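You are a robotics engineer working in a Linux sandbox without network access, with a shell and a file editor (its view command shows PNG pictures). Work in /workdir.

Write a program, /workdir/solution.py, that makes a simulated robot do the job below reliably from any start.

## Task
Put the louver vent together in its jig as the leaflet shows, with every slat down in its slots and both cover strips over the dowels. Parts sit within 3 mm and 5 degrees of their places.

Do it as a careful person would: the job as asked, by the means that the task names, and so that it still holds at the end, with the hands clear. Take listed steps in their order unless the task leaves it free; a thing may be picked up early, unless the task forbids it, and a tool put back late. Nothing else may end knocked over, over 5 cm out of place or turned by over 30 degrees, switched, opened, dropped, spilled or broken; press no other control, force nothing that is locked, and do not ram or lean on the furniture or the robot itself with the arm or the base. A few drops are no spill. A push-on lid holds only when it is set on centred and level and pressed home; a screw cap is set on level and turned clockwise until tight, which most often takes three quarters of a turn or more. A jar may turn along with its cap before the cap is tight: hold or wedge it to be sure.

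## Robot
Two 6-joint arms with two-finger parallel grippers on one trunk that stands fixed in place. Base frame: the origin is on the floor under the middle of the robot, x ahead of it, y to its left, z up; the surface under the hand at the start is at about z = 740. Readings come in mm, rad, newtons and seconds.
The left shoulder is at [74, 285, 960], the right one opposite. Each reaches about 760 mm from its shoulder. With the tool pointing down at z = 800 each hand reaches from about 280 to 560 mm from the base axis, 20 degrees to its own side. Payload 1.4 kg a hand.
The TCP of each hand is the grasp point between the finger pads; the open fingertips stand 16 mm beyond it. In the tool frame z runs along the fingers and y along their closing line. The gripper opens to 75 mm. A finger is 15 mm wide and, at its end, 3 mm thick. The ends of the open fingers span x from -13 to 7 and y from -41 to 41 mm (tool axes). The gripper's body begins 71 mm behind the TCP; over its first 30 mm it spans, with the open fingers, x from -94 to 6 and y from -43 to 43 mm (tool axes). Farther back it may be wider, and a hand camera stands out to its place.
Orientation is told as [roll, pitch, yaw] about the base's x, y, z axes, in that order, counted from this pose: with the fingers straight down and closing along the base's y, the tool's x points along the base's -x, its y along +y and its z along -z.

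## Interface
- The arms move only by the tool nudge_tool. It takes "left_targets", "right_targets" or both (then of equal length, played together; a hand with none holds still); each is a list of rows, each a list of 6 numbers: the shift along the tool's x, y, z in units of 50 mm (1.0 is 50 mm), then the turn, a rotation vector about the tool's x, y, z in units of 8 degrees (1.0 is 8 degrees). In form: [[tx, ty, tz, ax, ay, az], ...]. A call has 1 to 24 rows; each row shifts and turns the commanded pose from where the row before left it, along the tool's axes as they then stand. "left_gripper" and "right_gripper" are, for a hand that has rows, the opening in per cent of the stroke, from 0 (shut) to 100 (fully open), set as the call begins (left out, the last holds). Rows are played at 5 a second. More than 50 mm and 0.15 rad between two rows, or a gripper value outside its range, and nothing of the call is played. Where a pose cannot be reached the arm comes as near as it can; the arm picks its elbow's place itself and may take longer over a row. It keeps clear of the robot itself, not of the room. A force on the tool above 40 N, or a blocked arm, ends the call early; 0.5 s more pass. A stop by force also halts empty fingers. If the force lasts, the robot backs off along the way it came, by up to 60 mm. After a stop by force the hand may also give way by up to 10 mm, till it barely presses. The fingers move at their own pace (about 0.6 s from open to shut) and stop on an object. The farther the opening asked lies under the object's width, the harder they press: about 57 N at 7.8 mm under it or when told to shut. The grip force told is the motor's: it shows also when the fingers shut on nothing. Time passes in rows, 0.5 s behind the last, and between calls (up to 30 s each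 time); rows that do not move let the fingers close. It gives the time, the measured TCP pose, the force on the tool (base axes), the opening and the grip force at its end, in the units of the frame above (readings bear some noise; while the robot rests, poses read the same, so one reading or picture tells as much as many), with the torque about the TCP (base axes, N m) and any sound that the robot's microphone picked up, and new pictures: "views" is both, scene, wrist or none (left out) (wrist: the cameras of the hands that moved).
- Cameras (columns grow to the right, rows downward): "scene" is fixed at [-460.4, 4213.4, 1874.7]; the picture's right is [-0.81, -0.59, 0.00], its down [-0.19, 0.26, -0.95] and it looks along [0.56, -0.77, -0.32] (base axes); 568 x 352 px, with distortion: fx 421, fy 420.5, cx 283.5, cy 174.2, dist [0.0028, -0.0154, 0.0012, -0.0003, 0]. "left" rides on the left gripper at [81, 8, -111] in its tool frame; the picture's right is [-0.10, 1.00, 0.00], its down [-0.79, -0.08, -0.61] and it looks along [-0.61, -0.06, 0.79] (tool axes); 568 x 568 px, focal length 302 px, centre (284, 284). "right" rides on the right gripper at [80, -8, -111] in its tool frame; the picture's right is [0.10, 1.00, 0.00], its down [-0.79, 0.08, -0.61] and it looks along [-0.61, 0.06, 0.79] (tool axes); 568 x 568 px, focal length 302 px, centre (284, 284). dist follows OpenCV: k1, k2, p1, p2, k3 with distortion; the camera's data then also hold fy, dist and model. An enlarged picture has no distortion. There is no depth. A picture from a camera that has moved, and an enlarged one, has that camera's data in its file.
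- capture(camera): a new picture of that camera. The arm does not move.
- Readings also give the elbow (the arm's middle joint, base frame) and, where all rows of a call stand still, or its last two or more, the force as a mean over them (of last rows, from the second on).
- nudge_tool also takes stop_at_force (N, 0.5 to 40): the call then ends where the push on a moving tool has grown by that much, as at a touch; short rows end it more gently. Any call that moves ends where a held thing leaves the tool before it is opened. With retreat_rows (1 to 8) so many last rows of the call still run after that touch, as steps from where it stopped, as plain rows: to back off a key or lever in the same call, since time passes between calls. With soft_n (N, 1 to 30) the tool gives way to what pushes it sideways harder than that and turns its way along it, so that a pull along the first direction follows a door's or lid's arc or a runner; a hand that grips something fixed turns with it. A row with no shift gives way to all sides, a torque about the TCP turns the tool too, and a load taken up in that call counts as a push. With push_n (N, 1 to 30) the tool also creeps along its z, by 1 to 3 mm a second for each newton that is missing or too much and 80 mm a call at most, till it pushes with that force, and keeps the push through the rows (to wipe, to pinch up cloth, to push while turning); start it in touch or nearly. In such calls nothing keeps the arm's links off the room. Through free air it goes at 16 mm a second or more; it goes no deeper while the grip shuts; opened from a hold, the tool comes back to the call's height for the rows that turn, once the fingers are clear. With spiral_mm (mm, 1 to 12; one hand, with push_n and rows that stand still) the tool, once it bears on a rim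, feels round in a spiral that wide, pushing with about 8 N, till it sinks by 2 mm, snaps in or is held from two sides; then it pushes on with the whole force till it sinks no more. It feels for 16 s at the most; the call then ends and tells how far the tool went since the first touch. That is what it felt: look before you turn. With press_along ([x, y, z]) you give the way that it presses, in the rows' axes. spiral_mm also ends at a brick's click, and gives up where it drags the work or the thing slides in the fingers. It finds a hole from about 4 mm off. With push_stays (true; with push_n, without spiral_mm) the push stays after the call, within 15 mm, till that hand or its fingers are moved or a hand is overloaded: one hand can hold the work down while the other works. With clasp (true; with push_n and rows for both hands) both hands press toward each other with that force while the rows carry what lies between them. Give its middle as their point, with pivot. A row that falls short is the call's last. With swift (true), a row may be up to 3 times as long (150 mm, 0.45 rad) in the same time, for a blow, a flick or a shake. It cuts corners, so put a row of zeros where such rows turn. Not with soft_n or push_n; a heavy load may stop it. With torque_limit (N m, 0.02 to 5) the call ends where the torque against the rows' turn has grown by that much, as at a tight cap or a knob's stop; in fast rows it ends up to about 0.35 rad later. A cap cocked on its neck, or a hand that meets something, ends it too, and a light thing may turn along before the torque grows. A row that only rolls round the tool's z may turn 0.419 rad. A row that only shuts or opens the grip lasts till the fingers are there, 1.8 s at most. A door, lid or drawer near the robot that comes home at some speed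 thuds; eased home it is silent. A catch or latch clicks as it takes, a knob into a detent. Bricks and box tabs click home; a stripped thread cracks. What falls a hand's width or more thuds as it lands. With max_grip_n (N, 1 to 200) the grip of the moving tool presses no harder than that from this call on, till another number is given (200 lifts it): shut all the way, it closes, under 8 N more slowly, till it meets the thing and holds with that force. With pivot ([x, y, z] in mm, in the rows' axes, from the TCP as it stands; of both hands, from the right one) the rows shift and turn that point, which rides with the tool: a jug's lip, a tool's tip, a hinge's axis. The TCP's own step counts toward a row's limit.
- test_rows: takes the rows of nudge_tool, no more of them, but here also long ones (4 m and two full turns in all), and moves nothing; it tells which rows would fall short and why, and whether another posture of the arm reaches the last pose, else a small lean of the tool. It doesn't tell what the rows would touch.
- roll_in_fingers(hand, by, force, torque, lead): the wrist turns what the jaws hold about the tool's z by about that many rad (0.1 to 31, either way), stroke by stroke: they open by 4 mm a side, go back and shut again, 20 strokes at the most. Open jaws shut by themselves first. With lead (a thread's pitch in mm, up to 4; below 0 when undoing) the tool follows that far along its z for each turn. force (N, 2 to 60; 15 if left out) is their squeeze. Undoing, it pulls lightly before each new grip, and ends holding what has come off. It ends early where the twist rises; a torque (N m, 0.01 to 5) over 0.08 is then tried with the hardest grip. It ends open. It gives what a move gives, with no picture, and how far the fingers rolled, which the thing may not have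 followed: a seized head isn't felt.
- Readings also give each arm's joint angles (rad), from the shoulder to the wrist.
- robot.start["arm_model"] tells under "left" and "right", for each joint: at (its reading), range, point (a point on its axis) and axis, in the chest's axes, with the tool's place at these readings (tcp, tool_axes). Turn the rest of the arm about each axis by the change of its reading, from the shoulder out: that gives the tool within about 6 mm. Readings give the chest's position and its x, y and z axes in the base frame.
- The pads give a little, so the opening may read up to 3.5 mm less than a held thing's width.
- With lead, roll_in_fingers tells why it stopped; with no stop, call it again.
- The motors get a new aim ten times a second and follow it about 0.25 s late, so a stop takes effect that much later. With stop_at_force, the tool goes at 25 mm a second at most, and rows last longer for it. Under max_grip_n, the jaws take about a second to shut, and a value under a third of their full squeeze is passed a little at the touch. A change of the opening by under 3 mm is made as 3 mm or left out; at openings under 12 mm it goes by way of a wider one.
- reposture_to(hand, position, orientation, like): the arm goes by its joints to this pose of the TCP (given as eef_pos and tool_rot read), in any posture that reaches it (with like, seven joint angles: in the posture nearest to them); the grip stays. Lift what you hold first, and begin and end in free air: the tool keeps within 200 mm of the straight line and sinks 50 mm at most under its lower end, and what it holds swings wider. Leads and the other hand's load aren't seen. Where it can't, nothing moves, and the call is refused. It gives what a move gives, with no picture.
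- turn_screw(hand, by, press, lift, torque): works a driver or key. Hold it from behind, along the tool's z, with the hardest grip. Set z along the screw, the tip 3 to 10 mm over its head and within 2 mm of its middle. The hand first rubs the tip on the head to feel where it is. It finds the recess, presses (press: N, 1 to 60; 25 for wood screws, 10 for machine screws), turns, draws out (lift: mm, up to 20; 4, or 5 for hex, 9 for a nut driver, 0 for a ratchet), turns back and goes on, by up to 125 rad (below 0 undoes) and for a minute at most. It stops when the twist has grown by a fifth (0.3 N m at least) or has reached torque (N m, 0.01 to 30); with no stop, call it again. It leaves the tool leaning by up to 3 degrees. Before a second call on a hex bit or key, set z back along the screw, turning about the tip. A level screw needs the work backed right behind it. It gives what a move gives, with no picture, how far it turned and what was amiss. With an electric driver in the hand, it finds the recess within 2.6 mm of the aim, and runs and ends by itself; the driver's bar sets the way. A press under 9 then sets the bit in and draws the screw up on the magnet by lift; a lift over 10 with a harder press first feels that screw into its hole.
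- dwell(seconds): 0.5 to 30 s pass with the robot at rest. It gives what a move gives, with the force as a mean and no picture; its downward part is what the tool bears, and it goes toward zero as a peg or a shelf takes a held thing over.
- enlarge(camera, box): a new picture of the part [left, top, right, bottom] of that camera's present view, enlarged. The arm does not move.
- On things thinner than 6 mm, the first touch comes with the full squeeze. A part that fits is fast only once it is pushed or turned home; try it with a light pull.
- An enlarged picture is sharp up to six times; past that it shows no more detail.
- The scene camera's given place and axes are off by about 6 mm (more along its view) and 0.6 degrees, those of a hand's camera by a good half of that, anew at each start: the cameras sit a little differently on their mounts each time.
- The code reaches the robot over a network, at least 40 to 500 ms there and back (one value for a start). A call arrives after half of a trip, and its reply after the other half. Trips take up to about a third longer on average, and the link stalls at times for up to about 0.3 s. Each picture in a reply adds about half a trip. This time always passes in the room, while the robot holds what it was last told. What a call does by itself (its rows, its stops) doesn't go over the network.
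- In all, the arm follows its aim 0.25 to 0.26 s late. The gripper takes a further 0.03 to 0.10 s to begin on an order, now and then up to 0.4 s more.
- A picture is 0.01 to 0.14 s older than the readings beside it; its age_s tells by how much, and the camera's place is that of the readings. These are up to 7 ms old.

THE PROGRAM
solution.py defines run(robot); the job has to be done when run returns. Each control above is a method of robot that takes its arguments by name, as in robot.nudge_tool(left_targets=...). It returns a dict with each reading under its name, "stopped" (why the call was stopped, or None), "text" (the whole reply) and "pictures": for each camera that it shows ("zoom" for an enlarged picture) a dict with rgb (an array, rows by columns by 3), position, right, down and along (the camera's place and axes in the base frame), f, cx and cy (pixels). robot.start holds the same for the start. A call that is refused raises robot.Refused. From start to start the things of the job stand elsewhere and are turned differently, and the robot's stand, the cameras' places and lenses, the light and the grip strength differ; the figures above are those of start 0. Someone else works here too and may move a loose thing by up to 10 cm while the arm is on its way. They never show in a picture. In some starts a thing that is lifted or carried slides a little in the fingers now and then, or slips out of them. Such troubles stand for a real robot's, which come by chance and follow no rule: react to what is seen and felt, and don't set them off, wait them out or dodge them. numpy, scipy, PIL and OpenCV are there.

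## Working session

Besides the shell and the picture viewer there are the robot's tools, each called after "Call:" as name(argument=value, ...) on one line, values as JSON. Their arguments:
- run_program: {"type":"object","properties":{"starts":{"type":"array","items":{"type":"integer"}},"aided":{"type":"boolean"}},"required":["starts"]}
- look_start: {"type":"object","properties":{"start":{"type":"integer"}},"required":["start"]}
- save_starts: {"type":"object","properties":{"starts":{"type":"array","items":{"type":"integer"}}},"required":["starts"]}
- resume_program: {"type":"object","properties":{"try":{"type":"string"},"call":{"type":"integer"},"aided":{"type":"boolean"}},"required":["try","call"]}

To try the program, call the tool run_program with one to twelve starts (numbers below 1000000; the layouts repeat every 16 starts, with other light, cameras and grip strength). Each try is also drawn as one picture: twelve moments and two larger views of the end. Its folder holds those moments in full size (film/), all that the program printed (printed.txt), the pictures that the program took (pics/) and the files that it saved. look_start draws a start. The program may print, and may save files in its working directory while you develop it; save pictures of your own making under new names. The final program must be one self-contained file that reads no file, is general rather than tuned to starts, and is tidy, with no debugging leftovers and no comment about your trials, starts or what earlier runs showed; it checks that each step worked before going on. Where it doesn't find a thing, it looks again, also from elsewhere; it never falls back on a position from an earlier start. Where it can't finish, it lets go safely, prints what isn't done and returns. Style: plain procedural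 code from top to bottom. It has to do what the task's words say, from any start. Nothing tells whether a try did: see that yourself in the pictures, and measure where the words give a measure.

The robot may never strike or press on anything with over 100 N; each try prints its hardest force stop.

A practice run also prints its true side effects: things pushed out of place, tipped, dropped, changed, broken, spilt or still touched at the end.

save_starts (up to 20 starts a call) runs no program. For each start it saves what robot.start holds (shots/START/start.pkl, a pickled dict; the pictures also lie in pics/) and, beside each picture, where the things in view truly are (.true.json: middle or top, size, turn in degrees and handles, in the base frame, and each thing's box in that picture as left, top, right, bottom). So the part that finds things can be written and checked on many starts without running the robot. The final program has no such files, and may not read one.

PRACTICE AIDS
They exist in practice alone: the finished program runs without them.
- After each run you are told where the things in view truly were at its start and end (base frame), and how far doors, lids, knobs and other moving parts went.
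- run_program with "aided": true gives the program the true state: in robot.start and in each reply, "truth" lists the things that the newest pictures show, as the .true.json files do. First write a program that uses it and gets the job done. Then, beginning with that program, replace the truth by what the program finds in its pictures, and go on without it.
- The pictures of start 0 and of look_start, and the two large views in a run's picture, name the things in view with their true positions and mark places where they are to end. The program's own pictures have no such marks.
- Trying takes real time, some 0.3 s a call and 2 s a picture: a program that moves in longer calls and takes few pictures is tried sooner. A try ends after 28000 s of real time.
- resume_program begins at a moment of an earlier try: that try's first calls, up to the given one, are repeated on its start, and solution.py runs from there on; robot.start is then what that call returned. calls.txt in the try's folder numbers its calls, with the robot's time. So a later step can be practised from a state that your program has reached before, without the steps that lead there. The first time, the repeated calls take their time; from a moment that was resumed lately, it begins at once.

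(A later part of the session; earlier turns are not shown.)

Call:
run_program(starts=[1208,1209,1210,1211,1212,1213,1214,1215,1216,1217,1218,1219])

```text
start 1208: the program ran to its end; ended at 2184 s after 946 calls; force stops 0; side effects: none; picture: runs/033_start1208/film.png
truly, at the start (base frame, mm): slotted stile middle [526.0, 78.0, 759.0], turned -89.0 degrees; short rail middle [491.0, -271.0, 759.0], turned -95.0 degrees; cover strip middle [424.0, 434.0, 746.0], turned 0.0 degrees; slotted stile middle [366.0, 341.0, 759.0], turned -8.0 degrees; short rail middle [664.0, -325.0, 759.0], turned 46.0 degrees; cover strip middle [424.0, 551.0, 746.0], turned -20.0 degrees; louver slat middle [197.0, -249.0, 766.0], turned 90.0 degrees; louver slat middle [225.0, -248.0, 766.0], turned 90.0 degrees; louver slat middle [253.0, -246.0, 766.0], turned 90.0 degrees; louver slat middle [281.0, -245.0, 766.0], turned 90.0 degrees; louver slat middle [309.0, -244.0, 766.0], turned 90.0 degrees; louver slat middle [337.0, -242.0, 766.0], turned 90.0 degrees; louver slat middle [365.0, -241.0, 766.0], turned 90.0 degrees; louver slat middle [393.0, -239.0, 766.0], turned 90.0 degrees; dowel middle [257.0, -383.0, 774.0], turned -110.0 degrees; dowel middle [299.0, -399.0, 774.0], turned -110.0 degrees
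truly, at the end (base frame, mm): slotted stile middle [258.0, 71.0, 771.0], turned -90.0 degrees; short rail middle [359.0, 220.0, 771.0], turned -180.0 degrees; cover strip middle [460.0, 70.0, 796.0], turned -90.0 degrees; slotted stile middle [461.0, 71.0, 771.0], turned -90.0 degrees; short rail middle [359.0, -79.0, 771.0], turned 0.0 degrees; cover strip middle [258.0, 70.0, 796.0], turned -90.0 degrees; louver slat middle [359.0, -36.0, 772.0], turned -90.0 degrees; louver slat middle [360.0, -5.0, 772.0], turned -90.0 degrees; louver slat middle [359.0, 25.0, 772.0], turned -90.0 degrees; louver slat middle [359.0, 56.0, 772.0], turned -90.0 degrees; louver slat middle [360.0, 86.0, 772.0], turned -90.0 degrees; louver slat middle [359.0, 117.0, 772.0], turned -90.0 degrees; louver slat middle [359.0, 147.0, 772.0], turned -90.0 degrees; louver slat middle [360.0, 178.0, 772.0], turned -90.0 degrees; dowel middle [258.0, -79.0, 781.0], turned 45.0 degrees; dowel middle [461.0, -79.0, 781.0], turned 76.0 degrees

start 1209: the program ran to its end; ended at 1965 s after 882 calls; force stops 0; side effects: none; picture: runs/033_start1209/film.png
truly, at the start (base frame, mm): slotted stile middle [437.0, 255.0, 759.0], turned 0.0 degrees; short rail middle [416.0, -517.0, 759.0], turned -179.0 degrees; cover strip middle [465.0, 441.0, 746.0], turned -4.0 degrees; slotted stile middle [409.0, 325.0, 759.0], turned 0.0 degrees; short rail middle [654.0, -322.0, 759.0], turned 91.0 degrees; cover strip middle [518.0, 526.0, 746.0], turned 2.0 degrees; louver slat middle [250.0, -273.0, 766.0], turned 90.0 degrees; louver slat middle [278.0, -273.0, 766.0], turned 90.0 degrees; louver slat middle [306.0, -273.0, 766.0], turned 90.0 degrees; louver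 slat middle [334.0, -273.0, 766.0], turned 90.0 degrees; louver slat middle [362.0, -273.0, 766.0], turned 90.0 degrees; louver slat middle [390.0, -273.0, 766.0], turned 90.0 degrees; louver slat middle [418.0, -273.0, 766.0], turned 90.0 degrees; louver slat middle [446.0, -274.0, 766.0], turned 90.0 degrees; dowel middle [354.0, -446.0, 774.0], turned -78.0 degrees; dowel middle [398.0, -437.0, 774.0], turned -78.0 degrees
truly, at the end (base frame, mm): slotted stile middle [308.0, 21.0, 771.0], turned -90.0 degrees; short rail middle [409.0, 170.0, 771.0], turned 180.0 degrees; cover strip middle [510.0, 20.0, 796.0], turned -90.0 degrees; slotted stile middle [511.0, 20.0, 771.0], turned -90.0 degrees; short rail middle [410.0, -129.0, 771.0], turned 0.0 degrees; cover strip middle [308.0, 21.0, 796.0], turned -90.0 degrees; louver slat middle [409.0, -86.0, 772.0], turned -90.0 degrees; louver slat middle [409.0, -55.0, 772.0], turned -90.0 degrees; louver slat middle [410.0, -25.0, 772.0], turned -90.0 degrees; louver slat middle [410.0, 6.0, 772.0], turned -90.0 degrees; louver slat middle [411.0, 36.0, 772.0], turned -90.0 degrees; louver slat middle [411.0, 67.0, 772.0], turned -90.0 degrees; louver slat middle [410.0, 97.0, 772.0], turned -90.0 degrees; louver slat middle [410.0, 128.0, 772.0], turned -90.0 degrees; dowel middle [511.0, -129.0, 781.0], turned 133.0 degrees; dowel middle [309.0, -128.0, 781.0], turned 134.0 degrees

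start 1210: the program ran to its end; ended at 2301 s after 987 calls; force stops 0; side effects: none; picture: runs/033_start1210/film.png
truly, at the start (base frame, mm): slotted stile middle [537.0, 358.0, 759.0], turned -3.0 degrees; short rail middle [616.0, -233.0, 759.0], turned -94.0 degrees; cover strip middle [536.0, 512.0, 746.0], turned -1.0 degrees; slotted stile middle [529.0, 447.0, 759.0], turned 0.0 degrees; short rail middle [788.0, -321.0, 759.0], turned -51.0 degrees; cover strip middle [575.0, 600.0, 746.0], turned -2.0 degrees; louver slat middle [358.0, -195.0, 766.0], turned 178.0 degrees; louver slat middle [386.0, -197.0, 766.0], turned 176.0 degrees; louver slat middle [414.0, -199.0, 766.0], turned 176.0 degrees; louver slat middle [442.0, -201.0, 766.0], turned 178.0 degrees; louver slat middle [470.0, -203.0, 766.0], turned 178.0 degrees; louver slat middle [498.0, -205.0, 766.0], turned 176.0 degrees; louver slat middle [526.0, -207.0, 766.0], turned 178.0 degrees; louver slat middle [554.0, -209.0, 766.0], turned 178.0 degrees; dowel middle [371.0, -351.0, 774.0], turned -86.0 degrees; dowel middle [506.0, -341.0, 774.0], turned -86.0 degrees
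truly, at the end (base frame, mm): slotted stile middle [408.0, 121.0, 771.0], turned -90.0 degrees; short rail middle [510.0, 270.0, 771.0], turned 0.0 degrees; cover strip middle [610.0, 121.0, 796.0], turned -90.0 degrees; slotted stile middle [611.0, 121.0, 771.0], turned -90.0 degrees; short rail middle [509.0, -29.0, 771.0], turned 0.0 degrees; cover strip middle [409.0, 121.0, 796.0], turned -90.0 degrees; louver slat middle [509.0, 228.0, 772.0], turned 90.0 degrees; louver slat middle [510.0, 197.0, 772.0], turned -90.0 degrees; louver slat middle [509.0, 167.0, 772.0], turned -90.0 degrees; louver slat middle [510.0, 136.0, 772.0], turned -90.0 degrees; louver slat middle [510.0, 106.0, 772.0], turned -90.0 degrees; louver slat middle [509.0, 75.0, 772.0], turned -90.0 degrees; louver slat middle [510.0, 45.0, 772.0], turned -90.0 degrees; louver slat middle [510.0, 14.0, 772.0], turned -90.0 degrees; dowel middle [409.0, -28.0, 781.0], turned -12.0 degrees; dowel middle [611.0, -28.0, 781.0], turned -45.0 degrees

start 1211: the program ran to its end; ended at 1996 s after 877 calls; force stops 0; side effects: none; picture: runs/033_start1211/film.png
truly, at the start (base frame, mm): slotted stile middle [416.0, 300.0, 759.0], turned 2.0 degrees; short rail middle [636.0, -193.0, 759.0], turned -90.0 degrees; cover strip middle [426.0, 448.0, 746.0], turned 2.0 degrees; slotted stile middle [453.0, 378.0, 759.0], turned 5.0 degrees; short rail middle [515.0, -253.0, 759.0], turned -91.0 degrees; cover strip middle [536.0, 577.0, 746.0], turned -27.0 degrees; louver slat middle [264.0, -221.0, 766.0], turned 90.0 degrees; louver slat middle [292.0, -222.0, 766.0], turned 90.0 degrees; louver slat middle [320.0, -223.0, 766.0], turned 90.0 degrees; louver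 slat middle [348.0, -224.0, 766.0], turned 90.0 degrees; louver slat middle [376.0, -225.0, 766.0], turned 90.0 degrees; louver slat middle [404.0, -226.0, 766.0], turned 90.0 degrees; louver slat middle [432.0, -227.0, 766.0], turned 90.0 degrees; louver slat middle [460.0, -228.0, 766.0], turned 90.0 degrees; dowel middle [356.0, -414.0, 774.0], turned -97.0 degrees; dowel middle [400.0, -419.0, 774.0], turned -97.0 degrees
truly, at the end (base frame, mm): slotted stile middle [308.0, 70.0, 771.0], turned -90.0 degrees; short rail middle [410.0, -79.0, 771.0], turned 0.0 degrees; cover strip middle [510.0, 71.0, 796.0], turned -90.0 degrees; slotted stile middle [512.0, 71.0, 771.0], turned -90.0 degrees; short rail middle [409.0, 220.0, 771.0], turned 0.0 degrees; cover strip middle [308.0, 70.0, 796.0], turned -90.0 degrees; louver slat middle [410.0, -36.0, 772.0], turned -90.0 degrees; louver slat middle [411.0, -5.0, 772.0], turned -90.0 degrees; louver slat middle [411.0, 25.0, 772.0], turned -90.0 degrees; louver slat middle [410.0, 56.0, 772.0], turned -90.0 degrees; louver slat middle [410.0, 86.0, 772.0], turned -90.0 degrees; louver slat middle [410.0, 117.0, 772.0], turned -90.0 degrees; louver slat middle [410.0, 147.0, 772.0], turned -90.0 degrees; louver slat middle [411.0, 178.0, 772.0], turned -90.0 degrees; dowel middle [511.0, -78.0, 781.0], turned -15.0 degrees; dowel middle [309.0, -79.0, 781.0], turned 135.0 degrees

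start 1212: the program ran to its end; ended at 1942 s after 850 calls; force stops 0; side effects: none; picture: runs/033_start1212/film.png
truly, at the start (base frame, mm): slotted stile middle [387.0, 343.0, 759.0], turned -3.0 degrees; short rail middle [355.0, -423.0, 759.0], turned 176.0 degrees; cover strip middle [356.0, 502.0, 746.0], turned 1.0 degrees; slotted stile middle [399.0, 425.0, 759.0], turned 0.0 degrees; short rail middle [523.0, -299.0, 759.0], turned -95.0 degrees; cover strip middle [423.0, 619.0, 746.0], turned -172.0 degrees; louver slat middle [227.0, -202.0, 766.0], turned 178.0 degrees; louver slat middle [255.0, -199.0, 766.0], turned 178.0 degrees; louver slat middle [283.0, -196.0, 766.0], turned 178.0 degrees; louver slat middle [311.0, -193.0, 766.0], turned 178.0 degrees; louver slat middle [339.0, -190.0, 766.0], turned 178.0 degrees; louver slat middle [367.0, -187.0, 766.0], turned 178.0 degrees; louver slat middle [394.0, -184.0, 766.0], turned 178.0 degrees; louver slat middle [422.0, -181.0, 766.0], turned 178.0 degrees; dowel middle [265.0, -360.0, 774.0], turned -85.0 degrees; dowel middle [310.0, -356.0, 774.0], turned -85.0 degrees
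truly, at the end (base frame, mm): slotted stile middle [258.0, 120.0, 771.0], turned -90.0 degrees; short rail middle [359.0, -29.0, 771.0], turned 180.0 degrees; cover strip middle [259.0, 121.0, 796.0], turned -90.0 degrees; slotted stile middle [461.0, 121.0, 771.0], turned -90.0 degrees; short rail middle [359.0, 270.0, 771.0], turned -180.0 degrees; cover strip middle [460.0, 120.0, 796.0], turned 90.0 degrees; louver slat middle [359.0, 14.0, 772.0], turned -90.0 degrees; louver slat middle [359.0, 45.0, 772.0], turned -90.0 degrees; louver slat middle [359.0, 75.0, 772.0], turned -90.0 degrees; louver slat middle [359.0, 106.0, 772.0], turned -90.0 degrees; louver slat middle [359.0, 136.0, 772.0], turned -90.0 degrees; louver slat middle [359.0, 167.0, 772.0], turned -90.0 degrees; louver slat middle [359.0, 197.0, 772.0], turned -90.0 degrees; louver slat middle [360.0, 228.0, 772.0], turned -90.0 degrees; dowel middle [259.0, 269.0, 781.0], turned 74.0 degrees; dowel middle [460.0, -29.0, 781.0], turned 165.0 degrees

start 1213: the program ran to its end; ended at 2458 s after 1055 calls; force stops 0; side effects: none; picture: runs/033_start1213/film.png
truly, at the start (base frame, mm): slotted stile middle [546.0, 346.0, 759.0], turned -3.0 degrees; short rail middle [606.0, -193.0, 759.0], turned -92.0 degrees; cover strip middle [569.0, 505.0, 746.0], turned 4.0 degrees; slotted stile middle [533.0, 430.0, 759.0], turned -4.0 degrees; short rail middle [687.0, -204.0, 759.0], turned 97.0 degrees; cover strip middle [570.0, 579.0, 746.0], turned 4.0 degrees; louver slat middle [349.0, -180.0, 766.0], turned 178.0 degrees; louver slat middle [377.0, -181.0, 766.0], turned 178.0 degrees; louver slat middle [405.0, -181.0, 766.0], turned 176.0 degrees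; louver slat middle [433.0, -182.0, 766.0], turned 178.0 degrees; louver slat middle [461.0, -183.0, 766.0], turned 178.0 degrees; louver slat middle [488.0, -184.0, 766.0], turned 176.0 degrees; louver slat middle [516.0, -185.0, 766.0], turned 178.0 degrees; louver slat middle [544.0, -186.0, 766.0], turned 178.0 degrees; dowel middle [425.0, -411.0, 774.0], turned -72.0 degrees; dowel middle [468.0, -396.0, 774.0], turned -72.0 degrees
truly, at the end (base frame, mm): slotted stile middle [408.0, 121.0, 771.0], turned -90.0 degrees; short rail middle [509.0, 270.0, 771.0], turned 0.0 degrees; cover strip middle [610.0, 121.0, 796.0], turned -90.0 degrees; slotted stile middle [611.0, 121.0, 771.0], turned -90.0 degrees; short rail middle [509.0, -28.0, 771.0], turned 0.0 degrees; cover strip middle [408.0, 121.0, 796.0], turned -90.0 degrees; louver slat middle [509.0, 228.0, 772.0], turned -90.0 degrees; louver slat middle [509.0, 197.0, 772.0], turned -90.0 degrees; louver slat middle [509.0, 167.0, 772.0], turned -90.0 degrees; louver slat middle [509.0, 136.0, 772.0], turned -90.0 degrees; louver slat middle [510.0, 106.0, 772.0], turned -90.0 degrees; louver slat middle [510.0, 75.0, 772.0], turned -90.0 degrees; louver slat middle [511.0, 45.0, 772.0], turned -90.0 degrees; louver slat middle [510.0, 14.0, 772.0], turned -90.0 degrees; dowel middle [408.0, -28.0, 781.0], turned 120.0 degrees; dowel middle [610.0, -28.0, 781.0], turned -30.0 degrees

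start 1214: the program ran to its end; ended at 2036 s after 874 calls; force stops 0; side effects: none; picture: runs/033_start1214/film.png
truly, at the start (base frame, mm): slotted stile middle [361.0, 310.0, 759.0], turned -4.0 degrees; short rail middle [458.0, -300.0, 759.0], turned -91.0 degrees; slotted stile middle [390.0, 379.0, 759.0], turned -1.0 degrees; short rail middle [635.0, -261.0, 759.0], turned -118.0 degrees; louver slat middle [200.0, -233.0, 766.0], turned 178.0 degrees; louver slat middle [228.0, -235.0, 766.0], turned 176.0 degrees; louver slat middle [256.0, -237.0, 766.0], turned 176.0 degrees; louver slat middle [284.0, -239.0, 766.0], turned 178.0 degrees; louver slat middle [312.0, -241.0, 766.0], turned 178.0 degrees; louver slat middle [340.0, -243.0, 766.0], turned 176.0 degrees; louver slat middle [368.0, -245.0, 766.0], turned 178.0 degrees; louver slat middle [396.0, -247.0, 766.0], turned 178.0 degrees; dowel middle [235.0, -383.0, 774.0], turned -93.0 degrees; dowel middle [280.0, -385.0, 774.0], turned -93.0 degrees; dowel middle [325.0, -387.0, 774.0], turned -93.0 degrees; dowel middle [370.0, -389.0, 774.0], turned -93.0 degrees
truly, at the end (base frame, mm): slotted stile middle [258.0, 71.0, 771.0], turned -90.0 degrees; short rail middle [359.0, -79.0, 771.0], turned -180.0 degrees; cover strip middle [460.0, 70.0, 796.0], turned -90.0 degrees; slotted stile middle [461.0, 71.0, 771.0], turned -90.0 degrees; short rail middle [360.0, 220.0, 771.0], turned 180.0 degrees; cover strip middle [258.0, 70.0, 796.0], turned 90.0 degrees; louver slat middle [359.0, -36.0, 772.0], turned -90.0 degrees; louver slat middle [359.0, -5.0, 772.0], turned -90.0 degrees; louver slat middle [359.0, 25.0, 772.0], turned -90.0 degrees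; louver slat middle [359.0, 56.0, 772.0], turned -90.0 degrees; louver slat middle [359.0, 86.0, 772.0], turned -90.0 degrees; louver slat middle [359.0, 117.0, 772.0], turned -90.0 degrees; louver slat middle [359.0, 147.0, 772.0], turned -90.0 degrees; louver slat middle [360.0, 178.0, 772.0], turned -90.0 degrees; dowel middle [258.0, -79.0, 781.0], turned 60.0 degrees; dowel middle [460.0, -79.0, 781.0], turned -60.0 degrees

start 1215: the program ran to its end; ended at 2210 s after 882 calls; force stops 1, the hardest at 41 N; side effects: none; picture: runs/033_start1215/film.png
truly, at the start (base frame, mm): slotted stile middle [366.0, 361.0, 759.0], turned 1.0 degrees; short rail middle [497.0, -257.0, 759.0], turned -77.0 degrees; cover strip middle [367.0, 510.0, 746.0], turned -178.0 degrees; slotted stile middle [368.0, 432.0, 759.0], turned -1.0 degrees; short rail middle [683.0, -227.0, 759.0], turned -100.0 degrees; cover strip middle [359.0, 579.0, 746.0], turned -3.0 degrees; louver slat middle [203.0, -201.0, 766.0], turned -48.0 degrees; louver slat middle [231.0, -198.0, 766.0], turned -14.0 degrees; louver slat middle [259.0, -196.0, 766.0], turned -14.0 degrees; louver slat middle [286.0, -194.0, 766.0], turned -48.0 degrees; louver slat middle [314.0, -192.0, 766.0], turned -48.0 degrees; louver slat middle [342.0, -190.0, 766.0], turned -14.0 degrees; louver slat middle [370.0, -188.0, 766.0], turned -48.0 degrees; louver slat middle [398.0, -186.0, 766.0], turned -48.0 degrees; dowel middle [264.0, -372.0, 774.0], turned -103.0 degrees; dowel middle [308.0, -382.0, 774.0], turned -103.0 degrees
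truly, at the end (base frame, mm): slotted stile middle [258.0, 120.0, 771.0], turned -90.0 degrees; short rail middle [360.0, 270.0, 771.0], turned 0.0 degrees; cover strip middle [460.0, 120.0, 796.0], turned 90.0 degrees; slotted stile middle [461.0, 121.0, 771.0], turned -90.0 degrees; short rail middle [359.0, -29.0, 771.0], turned 0.0 degrees; cover strip middle [259.0, 120.0, 796.0], turned -90.0 degrees; louver slat middle [359.0, 14.0, 772.0], turned -90.0 degrees; louver slat middle [360.0, 44.0, 772.0], turned -90.0 degrees; louver slat middle [359.0, 75.0, 772.0], turned -90.0 degrees; louver slat middle [359.0, 105.0, 772.0], turned -90.0 degrees; louver slat middle [359.0, 136.0, 772.0], turned -90.0 degrees; louver slat middle [359.0, 166.0, 772.0], turned -90.0 degrees; louver slat middle [359.0, 197.0, 772.0], turned -90.0 degrees; louver slat middle [359.0, 227.0, 772.0], turned -90.0 degrees; dowel middle [259.0, -29.0, 781.0], turned 16.0 degrees; dowel middle [461.0, -29.0, 781.0], turned -60.0 degrees

start 1216: the program ran to its end; ended at 2078 s after 937 calls; force stops 0; side effects: none; picture: runs/033_start1216/film.png
truly, at the start (base frame, mm): slotted stile middle [470.0, 347.0, 759.0], turned 6.0 degrees; short rail middle [579.0, -222.0, 759.0], turned -93.0 degrees; cover strip middle [470.0, 503.0, 746.0], turned 0.0 degrees; slotted stile middle [518.0, 438.0, 759.0], turned -3.0 degrees; short rail middle [713.0, -287.0, 759.0], turned 75.0 degrees; cover strip middle [543.0, 595.0, 746.0], turned -9.0 degrees; louver slat middle [311.0, -199.0, 766.0], turned -179.0 degrees; louver slat middle [339.0, -195.0, 766.0], turned -179.0 degrees; louver slat middle [367.0, -192.0, 766.0], turned -179.0 degrees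; louver slat middle [395.0, -189.0, 766.0], turned -179.0 degrees; louver slat middle [423.0, -186.0, 766.0], turned -179.0 degrees; louver slat middle [450.0, -182.0, 766.0], turned -179.0 degrees; louver slat middle [478.0, -179.0, 766.0], turned -179.0 degrees; louver slat middle [506.0, -176.0, 766.0], turned -179.0 degrees; dowel middle [350.0, -348.0, 774.0], turned -123.0 degrees; dowel middle [388.0, -373.0, 774.0], turned -123.0 degrees
truly, at the end (base frame, mm): slotted stile middle [358.0, 120.0, 771.0], turned -90.0 degrees; short rail middle [460.0, 269.0, 771.0], turned -180.0 degrees; cover strip middle [561.0, 120.0, 796.0], turned -90.0 degrees; slotted stile middle [561.0, 120.0, 771.0], turned -90.0 degrees; short rail middle [460.0, -29.0, 771.0], turned 0.0 degrees; cover strip middle [359.0, 120.0, 796.0], turned -90.0 degrees; louver slat middle [459.0, 228.0, 772.0], turned -90.0 degrees; louver slat middle [459.0, 197.0, 772.0], turned -90.0 degrees; louver slat middle [459.0, 167.0, 772.0], turned -90.0 degrees; louver slat middle [459.0, 136.0, 772.0], turned -90.0 degrees; louver slat middle [460.0, 106.0, 772.0], turned -90.0 degrees; louver slat middle [459.0, 75.0, 772.0], turned -90.0 degrees; louver slat middle [459.0, 45.0, 772.0], turned -90.0 degrees; louver slat middle [459.0, 14.0, 772.0], turned -90.0 degrees; dowel middle [359.0, -29.0, 781.0], turned 75.0 degrees; dowel middle [561.0, -29.0, 781.0], turned -74.0 degrees

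start 1217: the program ran to its end; ended at 2135 s after 921 calls; force stops 0; side effects: none; picture: runs/033_start1217/film.png
truly, at the start (base frame, mm): slotted stile middle [388.0, 331.0, 759.0], turned 0.0 degrees; short rail middle [480.0, -295.0, 759.0], turned -90.0 degrees; cover strip middle [405.0, 468.0, 746.0], turned 0.0 degrees; slotted stile middle [395.0, 394.0, 759.0], turned 0.0 degrees; short rail middle [558.0, -304.0, 759.0], turned 94.0 degrees; cover strip middle [498.0, 547.0, 746.0], turned -7.0 degrees; louver slat middle [202.0, -241.0, 766.0], turned 178.0 degrees; louver slat middle [230.0, -239.0, 766.0], turned 177.0 degrees; louver slat middle [258.0, -237.0, 766.0], turned 179.0 degrees; louver slat middle [285.0, -235.0, 766.0], turned 178.0 degrees; louver slat middle [313.0, -233.0, 766.0], turned 178.0 degrees; louver slat middle [341.0, -231.0, 766.0], turned 176.0 degrees; louver slat middle [369.0, -229.0, 766.0], turned 178.0 degrees; louver slat middle [397.0, -227.0, 766.0], turned 178.0 degrees; dowel middle [218.0, -409.0, 774.0], turned -112.0 degrees; dowel middle [260.0, -426.0, 774.0], turned -112.0 degrees
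truly, at the end (base frame, mm): slotted stile middle [258.0, 71.0, 771.0], turned -90.0 degrees; short rail middle [360.0, 220.0, 771.0], turned 180.0 degrees; cover strip middle [460.0, 71.0, 796.0], turned -90.0 degrees; slotted stile middle [461.0, 71.0, 771.0], turned -90.0 degrees; short rail middle [360.0, -79.0, 771.0], turned 0.0 degrees; cover strip middle [259.0, 71.0, 796.0], turned -90.0 degrees; louver slat middle [359.0, -36.0, 772.0], turned -90.0 degrees; louver slat middle [359.0, -5.0, 772.0], turned -90.0 degrees; louver slat middle [360.0, 25.0, 772.0], turned -90.0 degrees; louver slat middle [359.0, 56.0, 772.0], turned -90.0 degrees; louver slat middle [359.0, 86.0, 772.0], turned -90.0 degrees; louver slat middle [360.0, 117.0, 772.0], turned -90.0 degrees; louver slat middle [360.0, 147.0, 772.0], turned -90.0 degrees; louver slat middle [359.0, 178.0, 772.0], turned -90.0 degrees; dowel middle [259.0, -79.0, 781.0], turned 45.0 degrees; dowel middle [461.0, -78.0, 781.0], turned -60.0 degrees

start 1218: the program ran to its end; ended at 2135 s after 926 calls; force stops 0; side effects: none; picture: runs/033_start1218/film.png
truly, at the start (base frame, mm): slotted stile middle [521.0, 289.0, 759.0], turned 174.0 degrees; short rail middle [554.0, -245.0, 759.0], turned -89.0 degrees; cover strip middle [462.0, 457.0, 746.0], turned 1.0 degrees; slotted stile middle [447.0, 382.0, 759.0], turned 2.0 degrees; short rail middle [630.0, -289.0, 759.0], turned 88.0 degrees; cover strip middle [493.0, 591.0, 746.0], turned -173.0 degrees; louver slat middle [305.0, -216.0, 766.0], turned 90.0 degrees; louver slat middle [333.0, -216.0, 766.0], turned 90.0 degrees; louver slat middle [361.0, -216.0, 766.0], turned 180.0 degrees; louver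 slat middle [389.0, -217.0, 766.0], turned 90.0 degrees; louver slat middle [417.0, -217.0, 766.0], turned 90.0 degrees; louver slat middle [445.0, -217.0, 766.0], turned 90.0 degrees; louver slat middle [473.0, -217.0, 766.0], turned 90.0 degrees; louver slat middle [501.0, -217.0, 766.0], turned 90.0 degrees; dowel middle [311.0, -413.0, 774.0], turned -91.0 degrees; dowel middle [356.0, -413.0, 774.0], turned -91.0 degrees
truly, at the end (base frame, mm): slotted stile middle [358.0, 71.0, 771.0], turned -90.0 degrees; short rail middle [460.0, 220.0, 771.0], turned 0.0 degrees; cover strip middle [561.0, 70.0, 796.0], turned 90.0 degrees; slotted stile middle [561.0, 71.0, 771.0], turned -90.0 degrees; short rail middle [460.0, -79.0, 771.0], turned 180.0 degrees; cover strip middle [358.0, 71.0, 796.0], turned 90.0 degrees; louver slat middle [461.0, 178.0, 772.0], turned -90.0 degrees; louver slat middle [460.0, 147.0, 772.0], turned -90.0 degrees; louver slat middle [459.0, 117.0, 772.0], turned -90.0 degrees; louver slat middle [459.0, 86.0, 772.0], turned -90.0 degrees; louver slat middle [459.0, 56.0, 772.0], turned -90.0 degrees; louver slat middle [459.0, 25.0, 772.0], turned -90.0 degrees; louver slat middle [459.0, -5.0, 772.0], turned -90.0 degrees; louver slat middle [461.0, -36.0, 772.0], turned -90.0 degrees; dowel middle [561.0, -78.0, 781.0], turned 105.0 degrees; dowel middle [359.0, -78.0, 781.0], turned -30.0 degrees

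start 1219: the program ran to its end; ended at 2566 s after 1136 calls; force stops 0; side effects: none; picture: runs/033_start1219/film.png
truly, at the start (base frame, mm): slotted stile middle [510.0, 323.0, 759.0], turned 3.0 degrees; short rail middle [469.0, -478.0, 759.0], turned -2.0 degrees; cover strip middle [520.0, 453.0, 746.0], turned 0.0 degrees; slotted stile middle [506.0, 399.0, 759.0], turned -1.0 degrees; short rail middle [730.0, -306.0, 759.0], turned -146.0 degrees; cover strip middle [622.0, 582.0, 746.0], turned -163.0 degrees; louver slat middle [375.0, -218.0, 766.0], turned 90.0 degrees; louver slat middle [403.0, -219.0, 766.0], turned 179.0 degrees; louver slat middle [431.0, -220.0, 766.0], turned 90.0 degrees; louver slat middle [459.0, -221.0, 766.0], turned 90.0 degrees; louver slat middle [487.0, -221.0, 766.0], turned 90.0 degrees; louver slat middle [515.0, -222.0, 766.0], turned 90.0 degrees; louver slat middle [543.0, -223.0, 766.0], turned 90.0 degrees; louver slat middle [571.0, -224.0, 766.0], turned 90.0 degrees; dowel middle [417.0, -356.0, 774.0], turned -93.0 degrees; dowel middle [462.0, -358.0, 774.0], turned -93.0 degrees
truly, at the end (base frame, mm): slotted stile middle [408.0, 71.0, 771.0], turned -90.0 degrees; short rail middle [509.0, 220.0, 771.0], turned 180.0 degrees; cover strip middle [610.0, 71.0, 796.0], turned -90.0 degrees; slotted stile middle [611.0, 71.0, 771.0], turned -90.0 degrees; short rail middle [509.0, -79.0, 771.0], turned 180.0 degrees; cover strip middle [408.0, 71.0, 796.0], turned 90.0 degrees; louver slat middle [509.0, 178.0, 772.0], turned -90.0 degrees; louver slat middle [509.0, 147.0, 772.0], turned -90.0 degrees; louver slat middle [509.0, 117.0, 772.0], turned -90.0 degrees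; louver slat middle [510.0, 86.0, 772.0], turned -90.0 degrees; louver slat middle [509.0, 56.0, 772.0], turned -90.0 degrees; louver slat middle [509.0, 25.0, 772.0], turned -90.0 degrees; louver slat middle [509.0, -5.0, 772.0], turned -90.0 degrees; louver slat middle [509.0, -36.0, 772.0], turned -90.0 degrees; dowel middle [611.0, -79.0, 781.0], turned -60.0 degrees; dowel middle [409.0, -78.0, 781.0], turned 105.0 degrees
```

```bash
cd /workdir; for d in runs/033_start*; do echo "$d: printed=[$(cat $d/printed.txt | head -3)]"; done; ls runs/033_start1215; grep -n -i "force\|stop" runs/033_start1215/calls.txt | head -20; cat tools/pattern.py | head -40; python3 tools/pattern.py 033
```

```text
runs/033_start1208: printed=[]
runs/033_start1209: printed=[]
runs/033_start1210: printed=[]
runs/033_start1211: printed=[]
runs/033_start1212: printed=[]
runs/033_start1213: printed=[]
runs/033_start1214: printed=[]
runs/033_start1215: printed=[]
runs/033_start1216: printed=[]
runs/033_start1217: printed=[]
runs/033_start1218: printed=[]
runs/033_start1219: printed=[]
calls.txt
film
film.png
pics
printed.txt
solution.py
# pattern.py RUNPREFIX : where a clean try searched for a lost part (capture, dwell, dwell), and picture names there
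import sys,glob,re,os
for r in sorted(glob.glob(f'runs/{sys.argv[1]}*')):
    L=[l.split() for l in open(r+'/calls.txt')];L=[l for l in L if l[0].isdigit()];s=''.join(l[3][0] for l in L)
    f=sorted((p for p in glob.glob(r+'/pics/*.png') if not p.endswith('scene.png')),key=lambda p:int(os.path.basename(p).split('_')[0]))
    f=[p for p in f if not os.path.basename(p).startswith('000')];shots=[k for k,c in enumerate(s) if c in 'ce']
    o=[(m.start()+1,L[m.start()][1],os.path.basename(f[shots.index(m.start())]) if len(f)==len(shots) else '?') for m in re.finditer('cdd',s)]
    print(r[-4:],len(s),len(f),len(shots),o[1:])
1208 946 213 213 [(103, '223.4', '128_left.png'), (181, '395.1', '216_right.png')]
1209 882 209 209 []
1210 987 237 237 []
1211 877 202 202 [(776, '1761.3', '840_left.png')]
1212 850 200 200 []
1213 1055 260 260 [(123, '268.2', '153_left.png'), (328, '759.5', '377_right.png'), (335, '765.2', '384_left.png')]
1214 874 193 193 []
1215 882 209 209 [(530, '1351.7', '588_right.png')]
1216 937 215 215 [(884, '1959.3', '950_left.png')]
1217 921 214 214 []
1218 926 211 211 []
1219 1136 264 264 [(157, '340.2', '191_right.png'), (267, '581.0', '310_right.png'), (294, '625.6', '339_right.png'), (463, '1007.0', '517_left.png'), (1082, '2440.0', '1153_left.png')]
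```

View /workdir/runs/033_start1215/film.png

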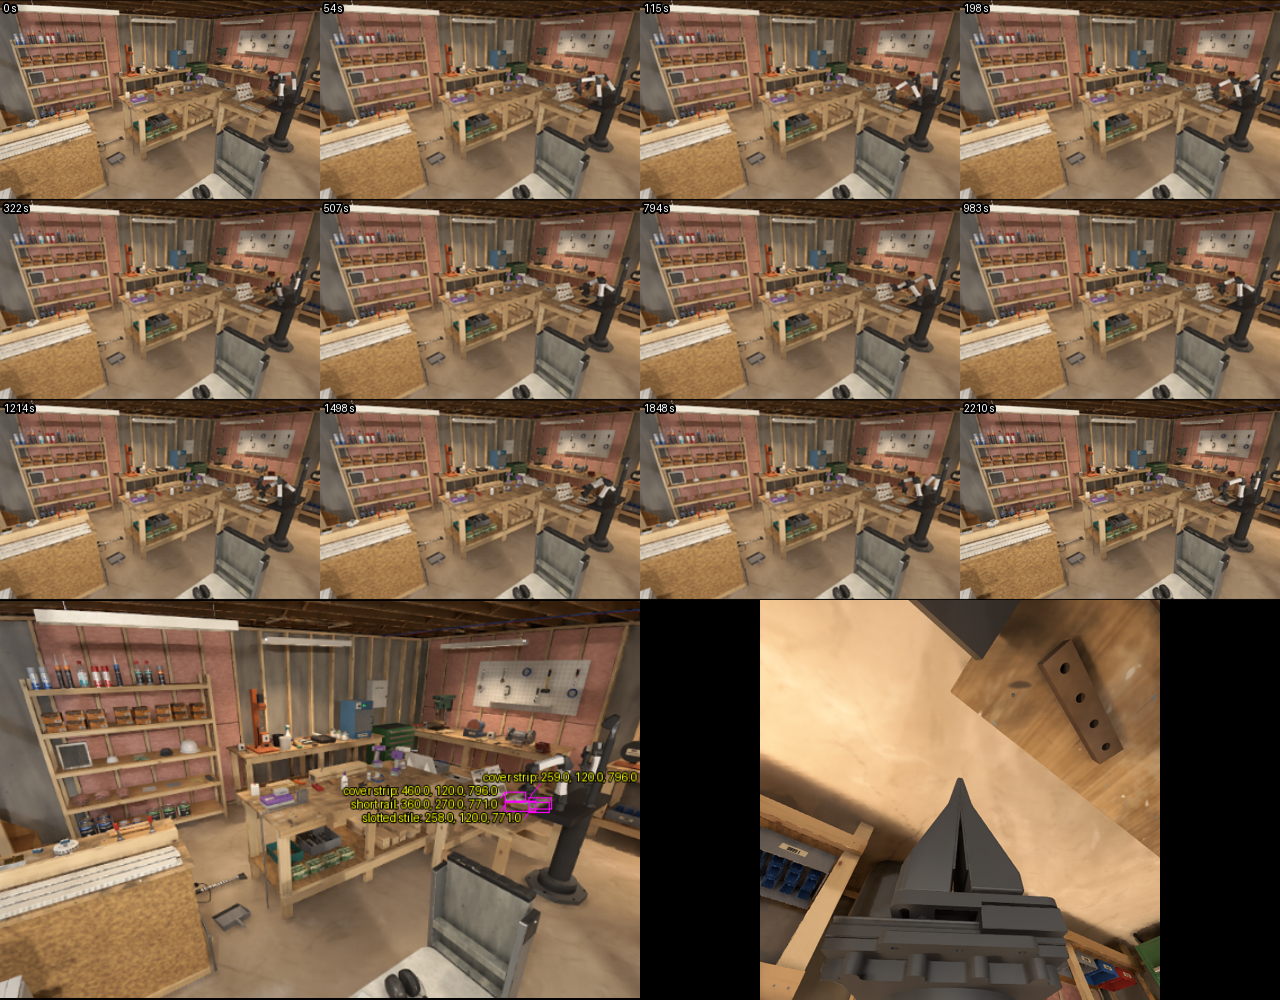

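```bash
cd /workdir; cat tools/lastpics.py; cat tools/around.py; head -20 runs/033_start1215/calls.txt; sed -n 520,536p runs/033_start1215/calls.txt; python3 tools/lastpics.py 033 0 6; cp view/a.jpg view/last_a.jpg; python3 tools/lastpics.py 033 6 12; cp view/a.jpg view/last_b.jpg
```

```text
# lastpics.py RUNPREFIX from to : the last full hand views of each try, side by side
import sys,glob,os,cv2,numpy as np
rows=[]
for r in sorted(glob.glob(f'runs/{sys.argv[1]}*'))[int(sys.argv[2]):int(sys.argv[3])]:
    f=sorted((p for p in glob.glob(r+'/pics/*.png') if p.endswith(('left.png','right.png'))),key=lambda p:int(os.path.basename(p).split('_')[0]))[-2:]
    ims=[]
    for p in f:
        im=cv2.imread(p)[:420][::-1,::-1];im=(255*(im/255.)**.75).astype(np.uint8).copy();cv2.putText(im,r[-4:]+' '+os.path.basename(p),(4,16),0,.55,(0,255,255),2);ims.append(im)
    rows.append(np.vstack(ims))
n=3;rows+=[0*rows[0]]*(-len(rows)%n)
cv2.imwrite('view/a.jpg',np.vstack([np.hstack(rows[i:i+n]) for i in range(0,len(rows),n)]),[1,88])
# around.py RUN picnumber before after ... : the hand pictures round a moment
import sys,glob,os,cv2,numpy as np
rows=[]
for a in sys.argv[1:]:
    run,n,b,c=a.split(',');f=sorted((p for p in glob.glob(f'runs/{run}/pics/*.png') if p.endswith(('left.png','right.png'))),key=lambda p:int(os.path.basename(p).split('_')[0]))
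    k=[int(os.path.basename(p).split('_')[0]) for p in f].index(int(n));ims=[]
    for p in f[k-int(b):k+int(c)+1]:
        im=cv2.resize(cv2.imread(p)[:420][::-1,::-1],None,fx=.55,fy=.55,interpolation=cv2.INTER_AREA);im=(255*(im/255.)**.75).astype(np.uint8).copy();cv2.putText(im,run[-4:]+' '+os.path.basename(p)[:-4],(4,14),0,.5,(0,255,255),2);ims.append(im)
    rows.append(np.hstack(ims))
cv2.imwrite('view/a.jpg',np.vstack(rows),[1,88])
1 2.6 s nudge_tool
2 3.9 s dwell
3 4.3 s capture
4 8.3 s nudge_tool
5 9.7 s dwell
6 10.1 s capture
7 14.3 s nudge_tool
8 15.7 s dwell
9 16.1 s capture
10 22.0 s nudge_tool
11 23.3 s nudge_tool
12 24.6 s dwell
13 24.9 s capture
14 30.8 s nudge_tool
15 32.1 s nudge_tool
16 33.5 s dwell
17 33.8 s capture
18 37.0 s nudge_tool
19 38.5 s dwell
20 38.9 s capture
520 1338.2 s capture
521 1338.9 s enlarge
522 1340.4 s dwell
523 1340.8 s capture
524 1343.7 s nudge_tool
525 1347.3 s nudge_tool
526 1348.7 s dwell
527 1349.1 s capture
528 1349.7 s enlarge
529 1351.3 s dwell
530 1351.7 s capture
531 1353.4 s dwell
532 1354.8 s dwell
533 1360.9 s nudge_tool
534 1362.3 s dwell
535 1362.7 s capture
536 1367.3 s nudge_tool
```

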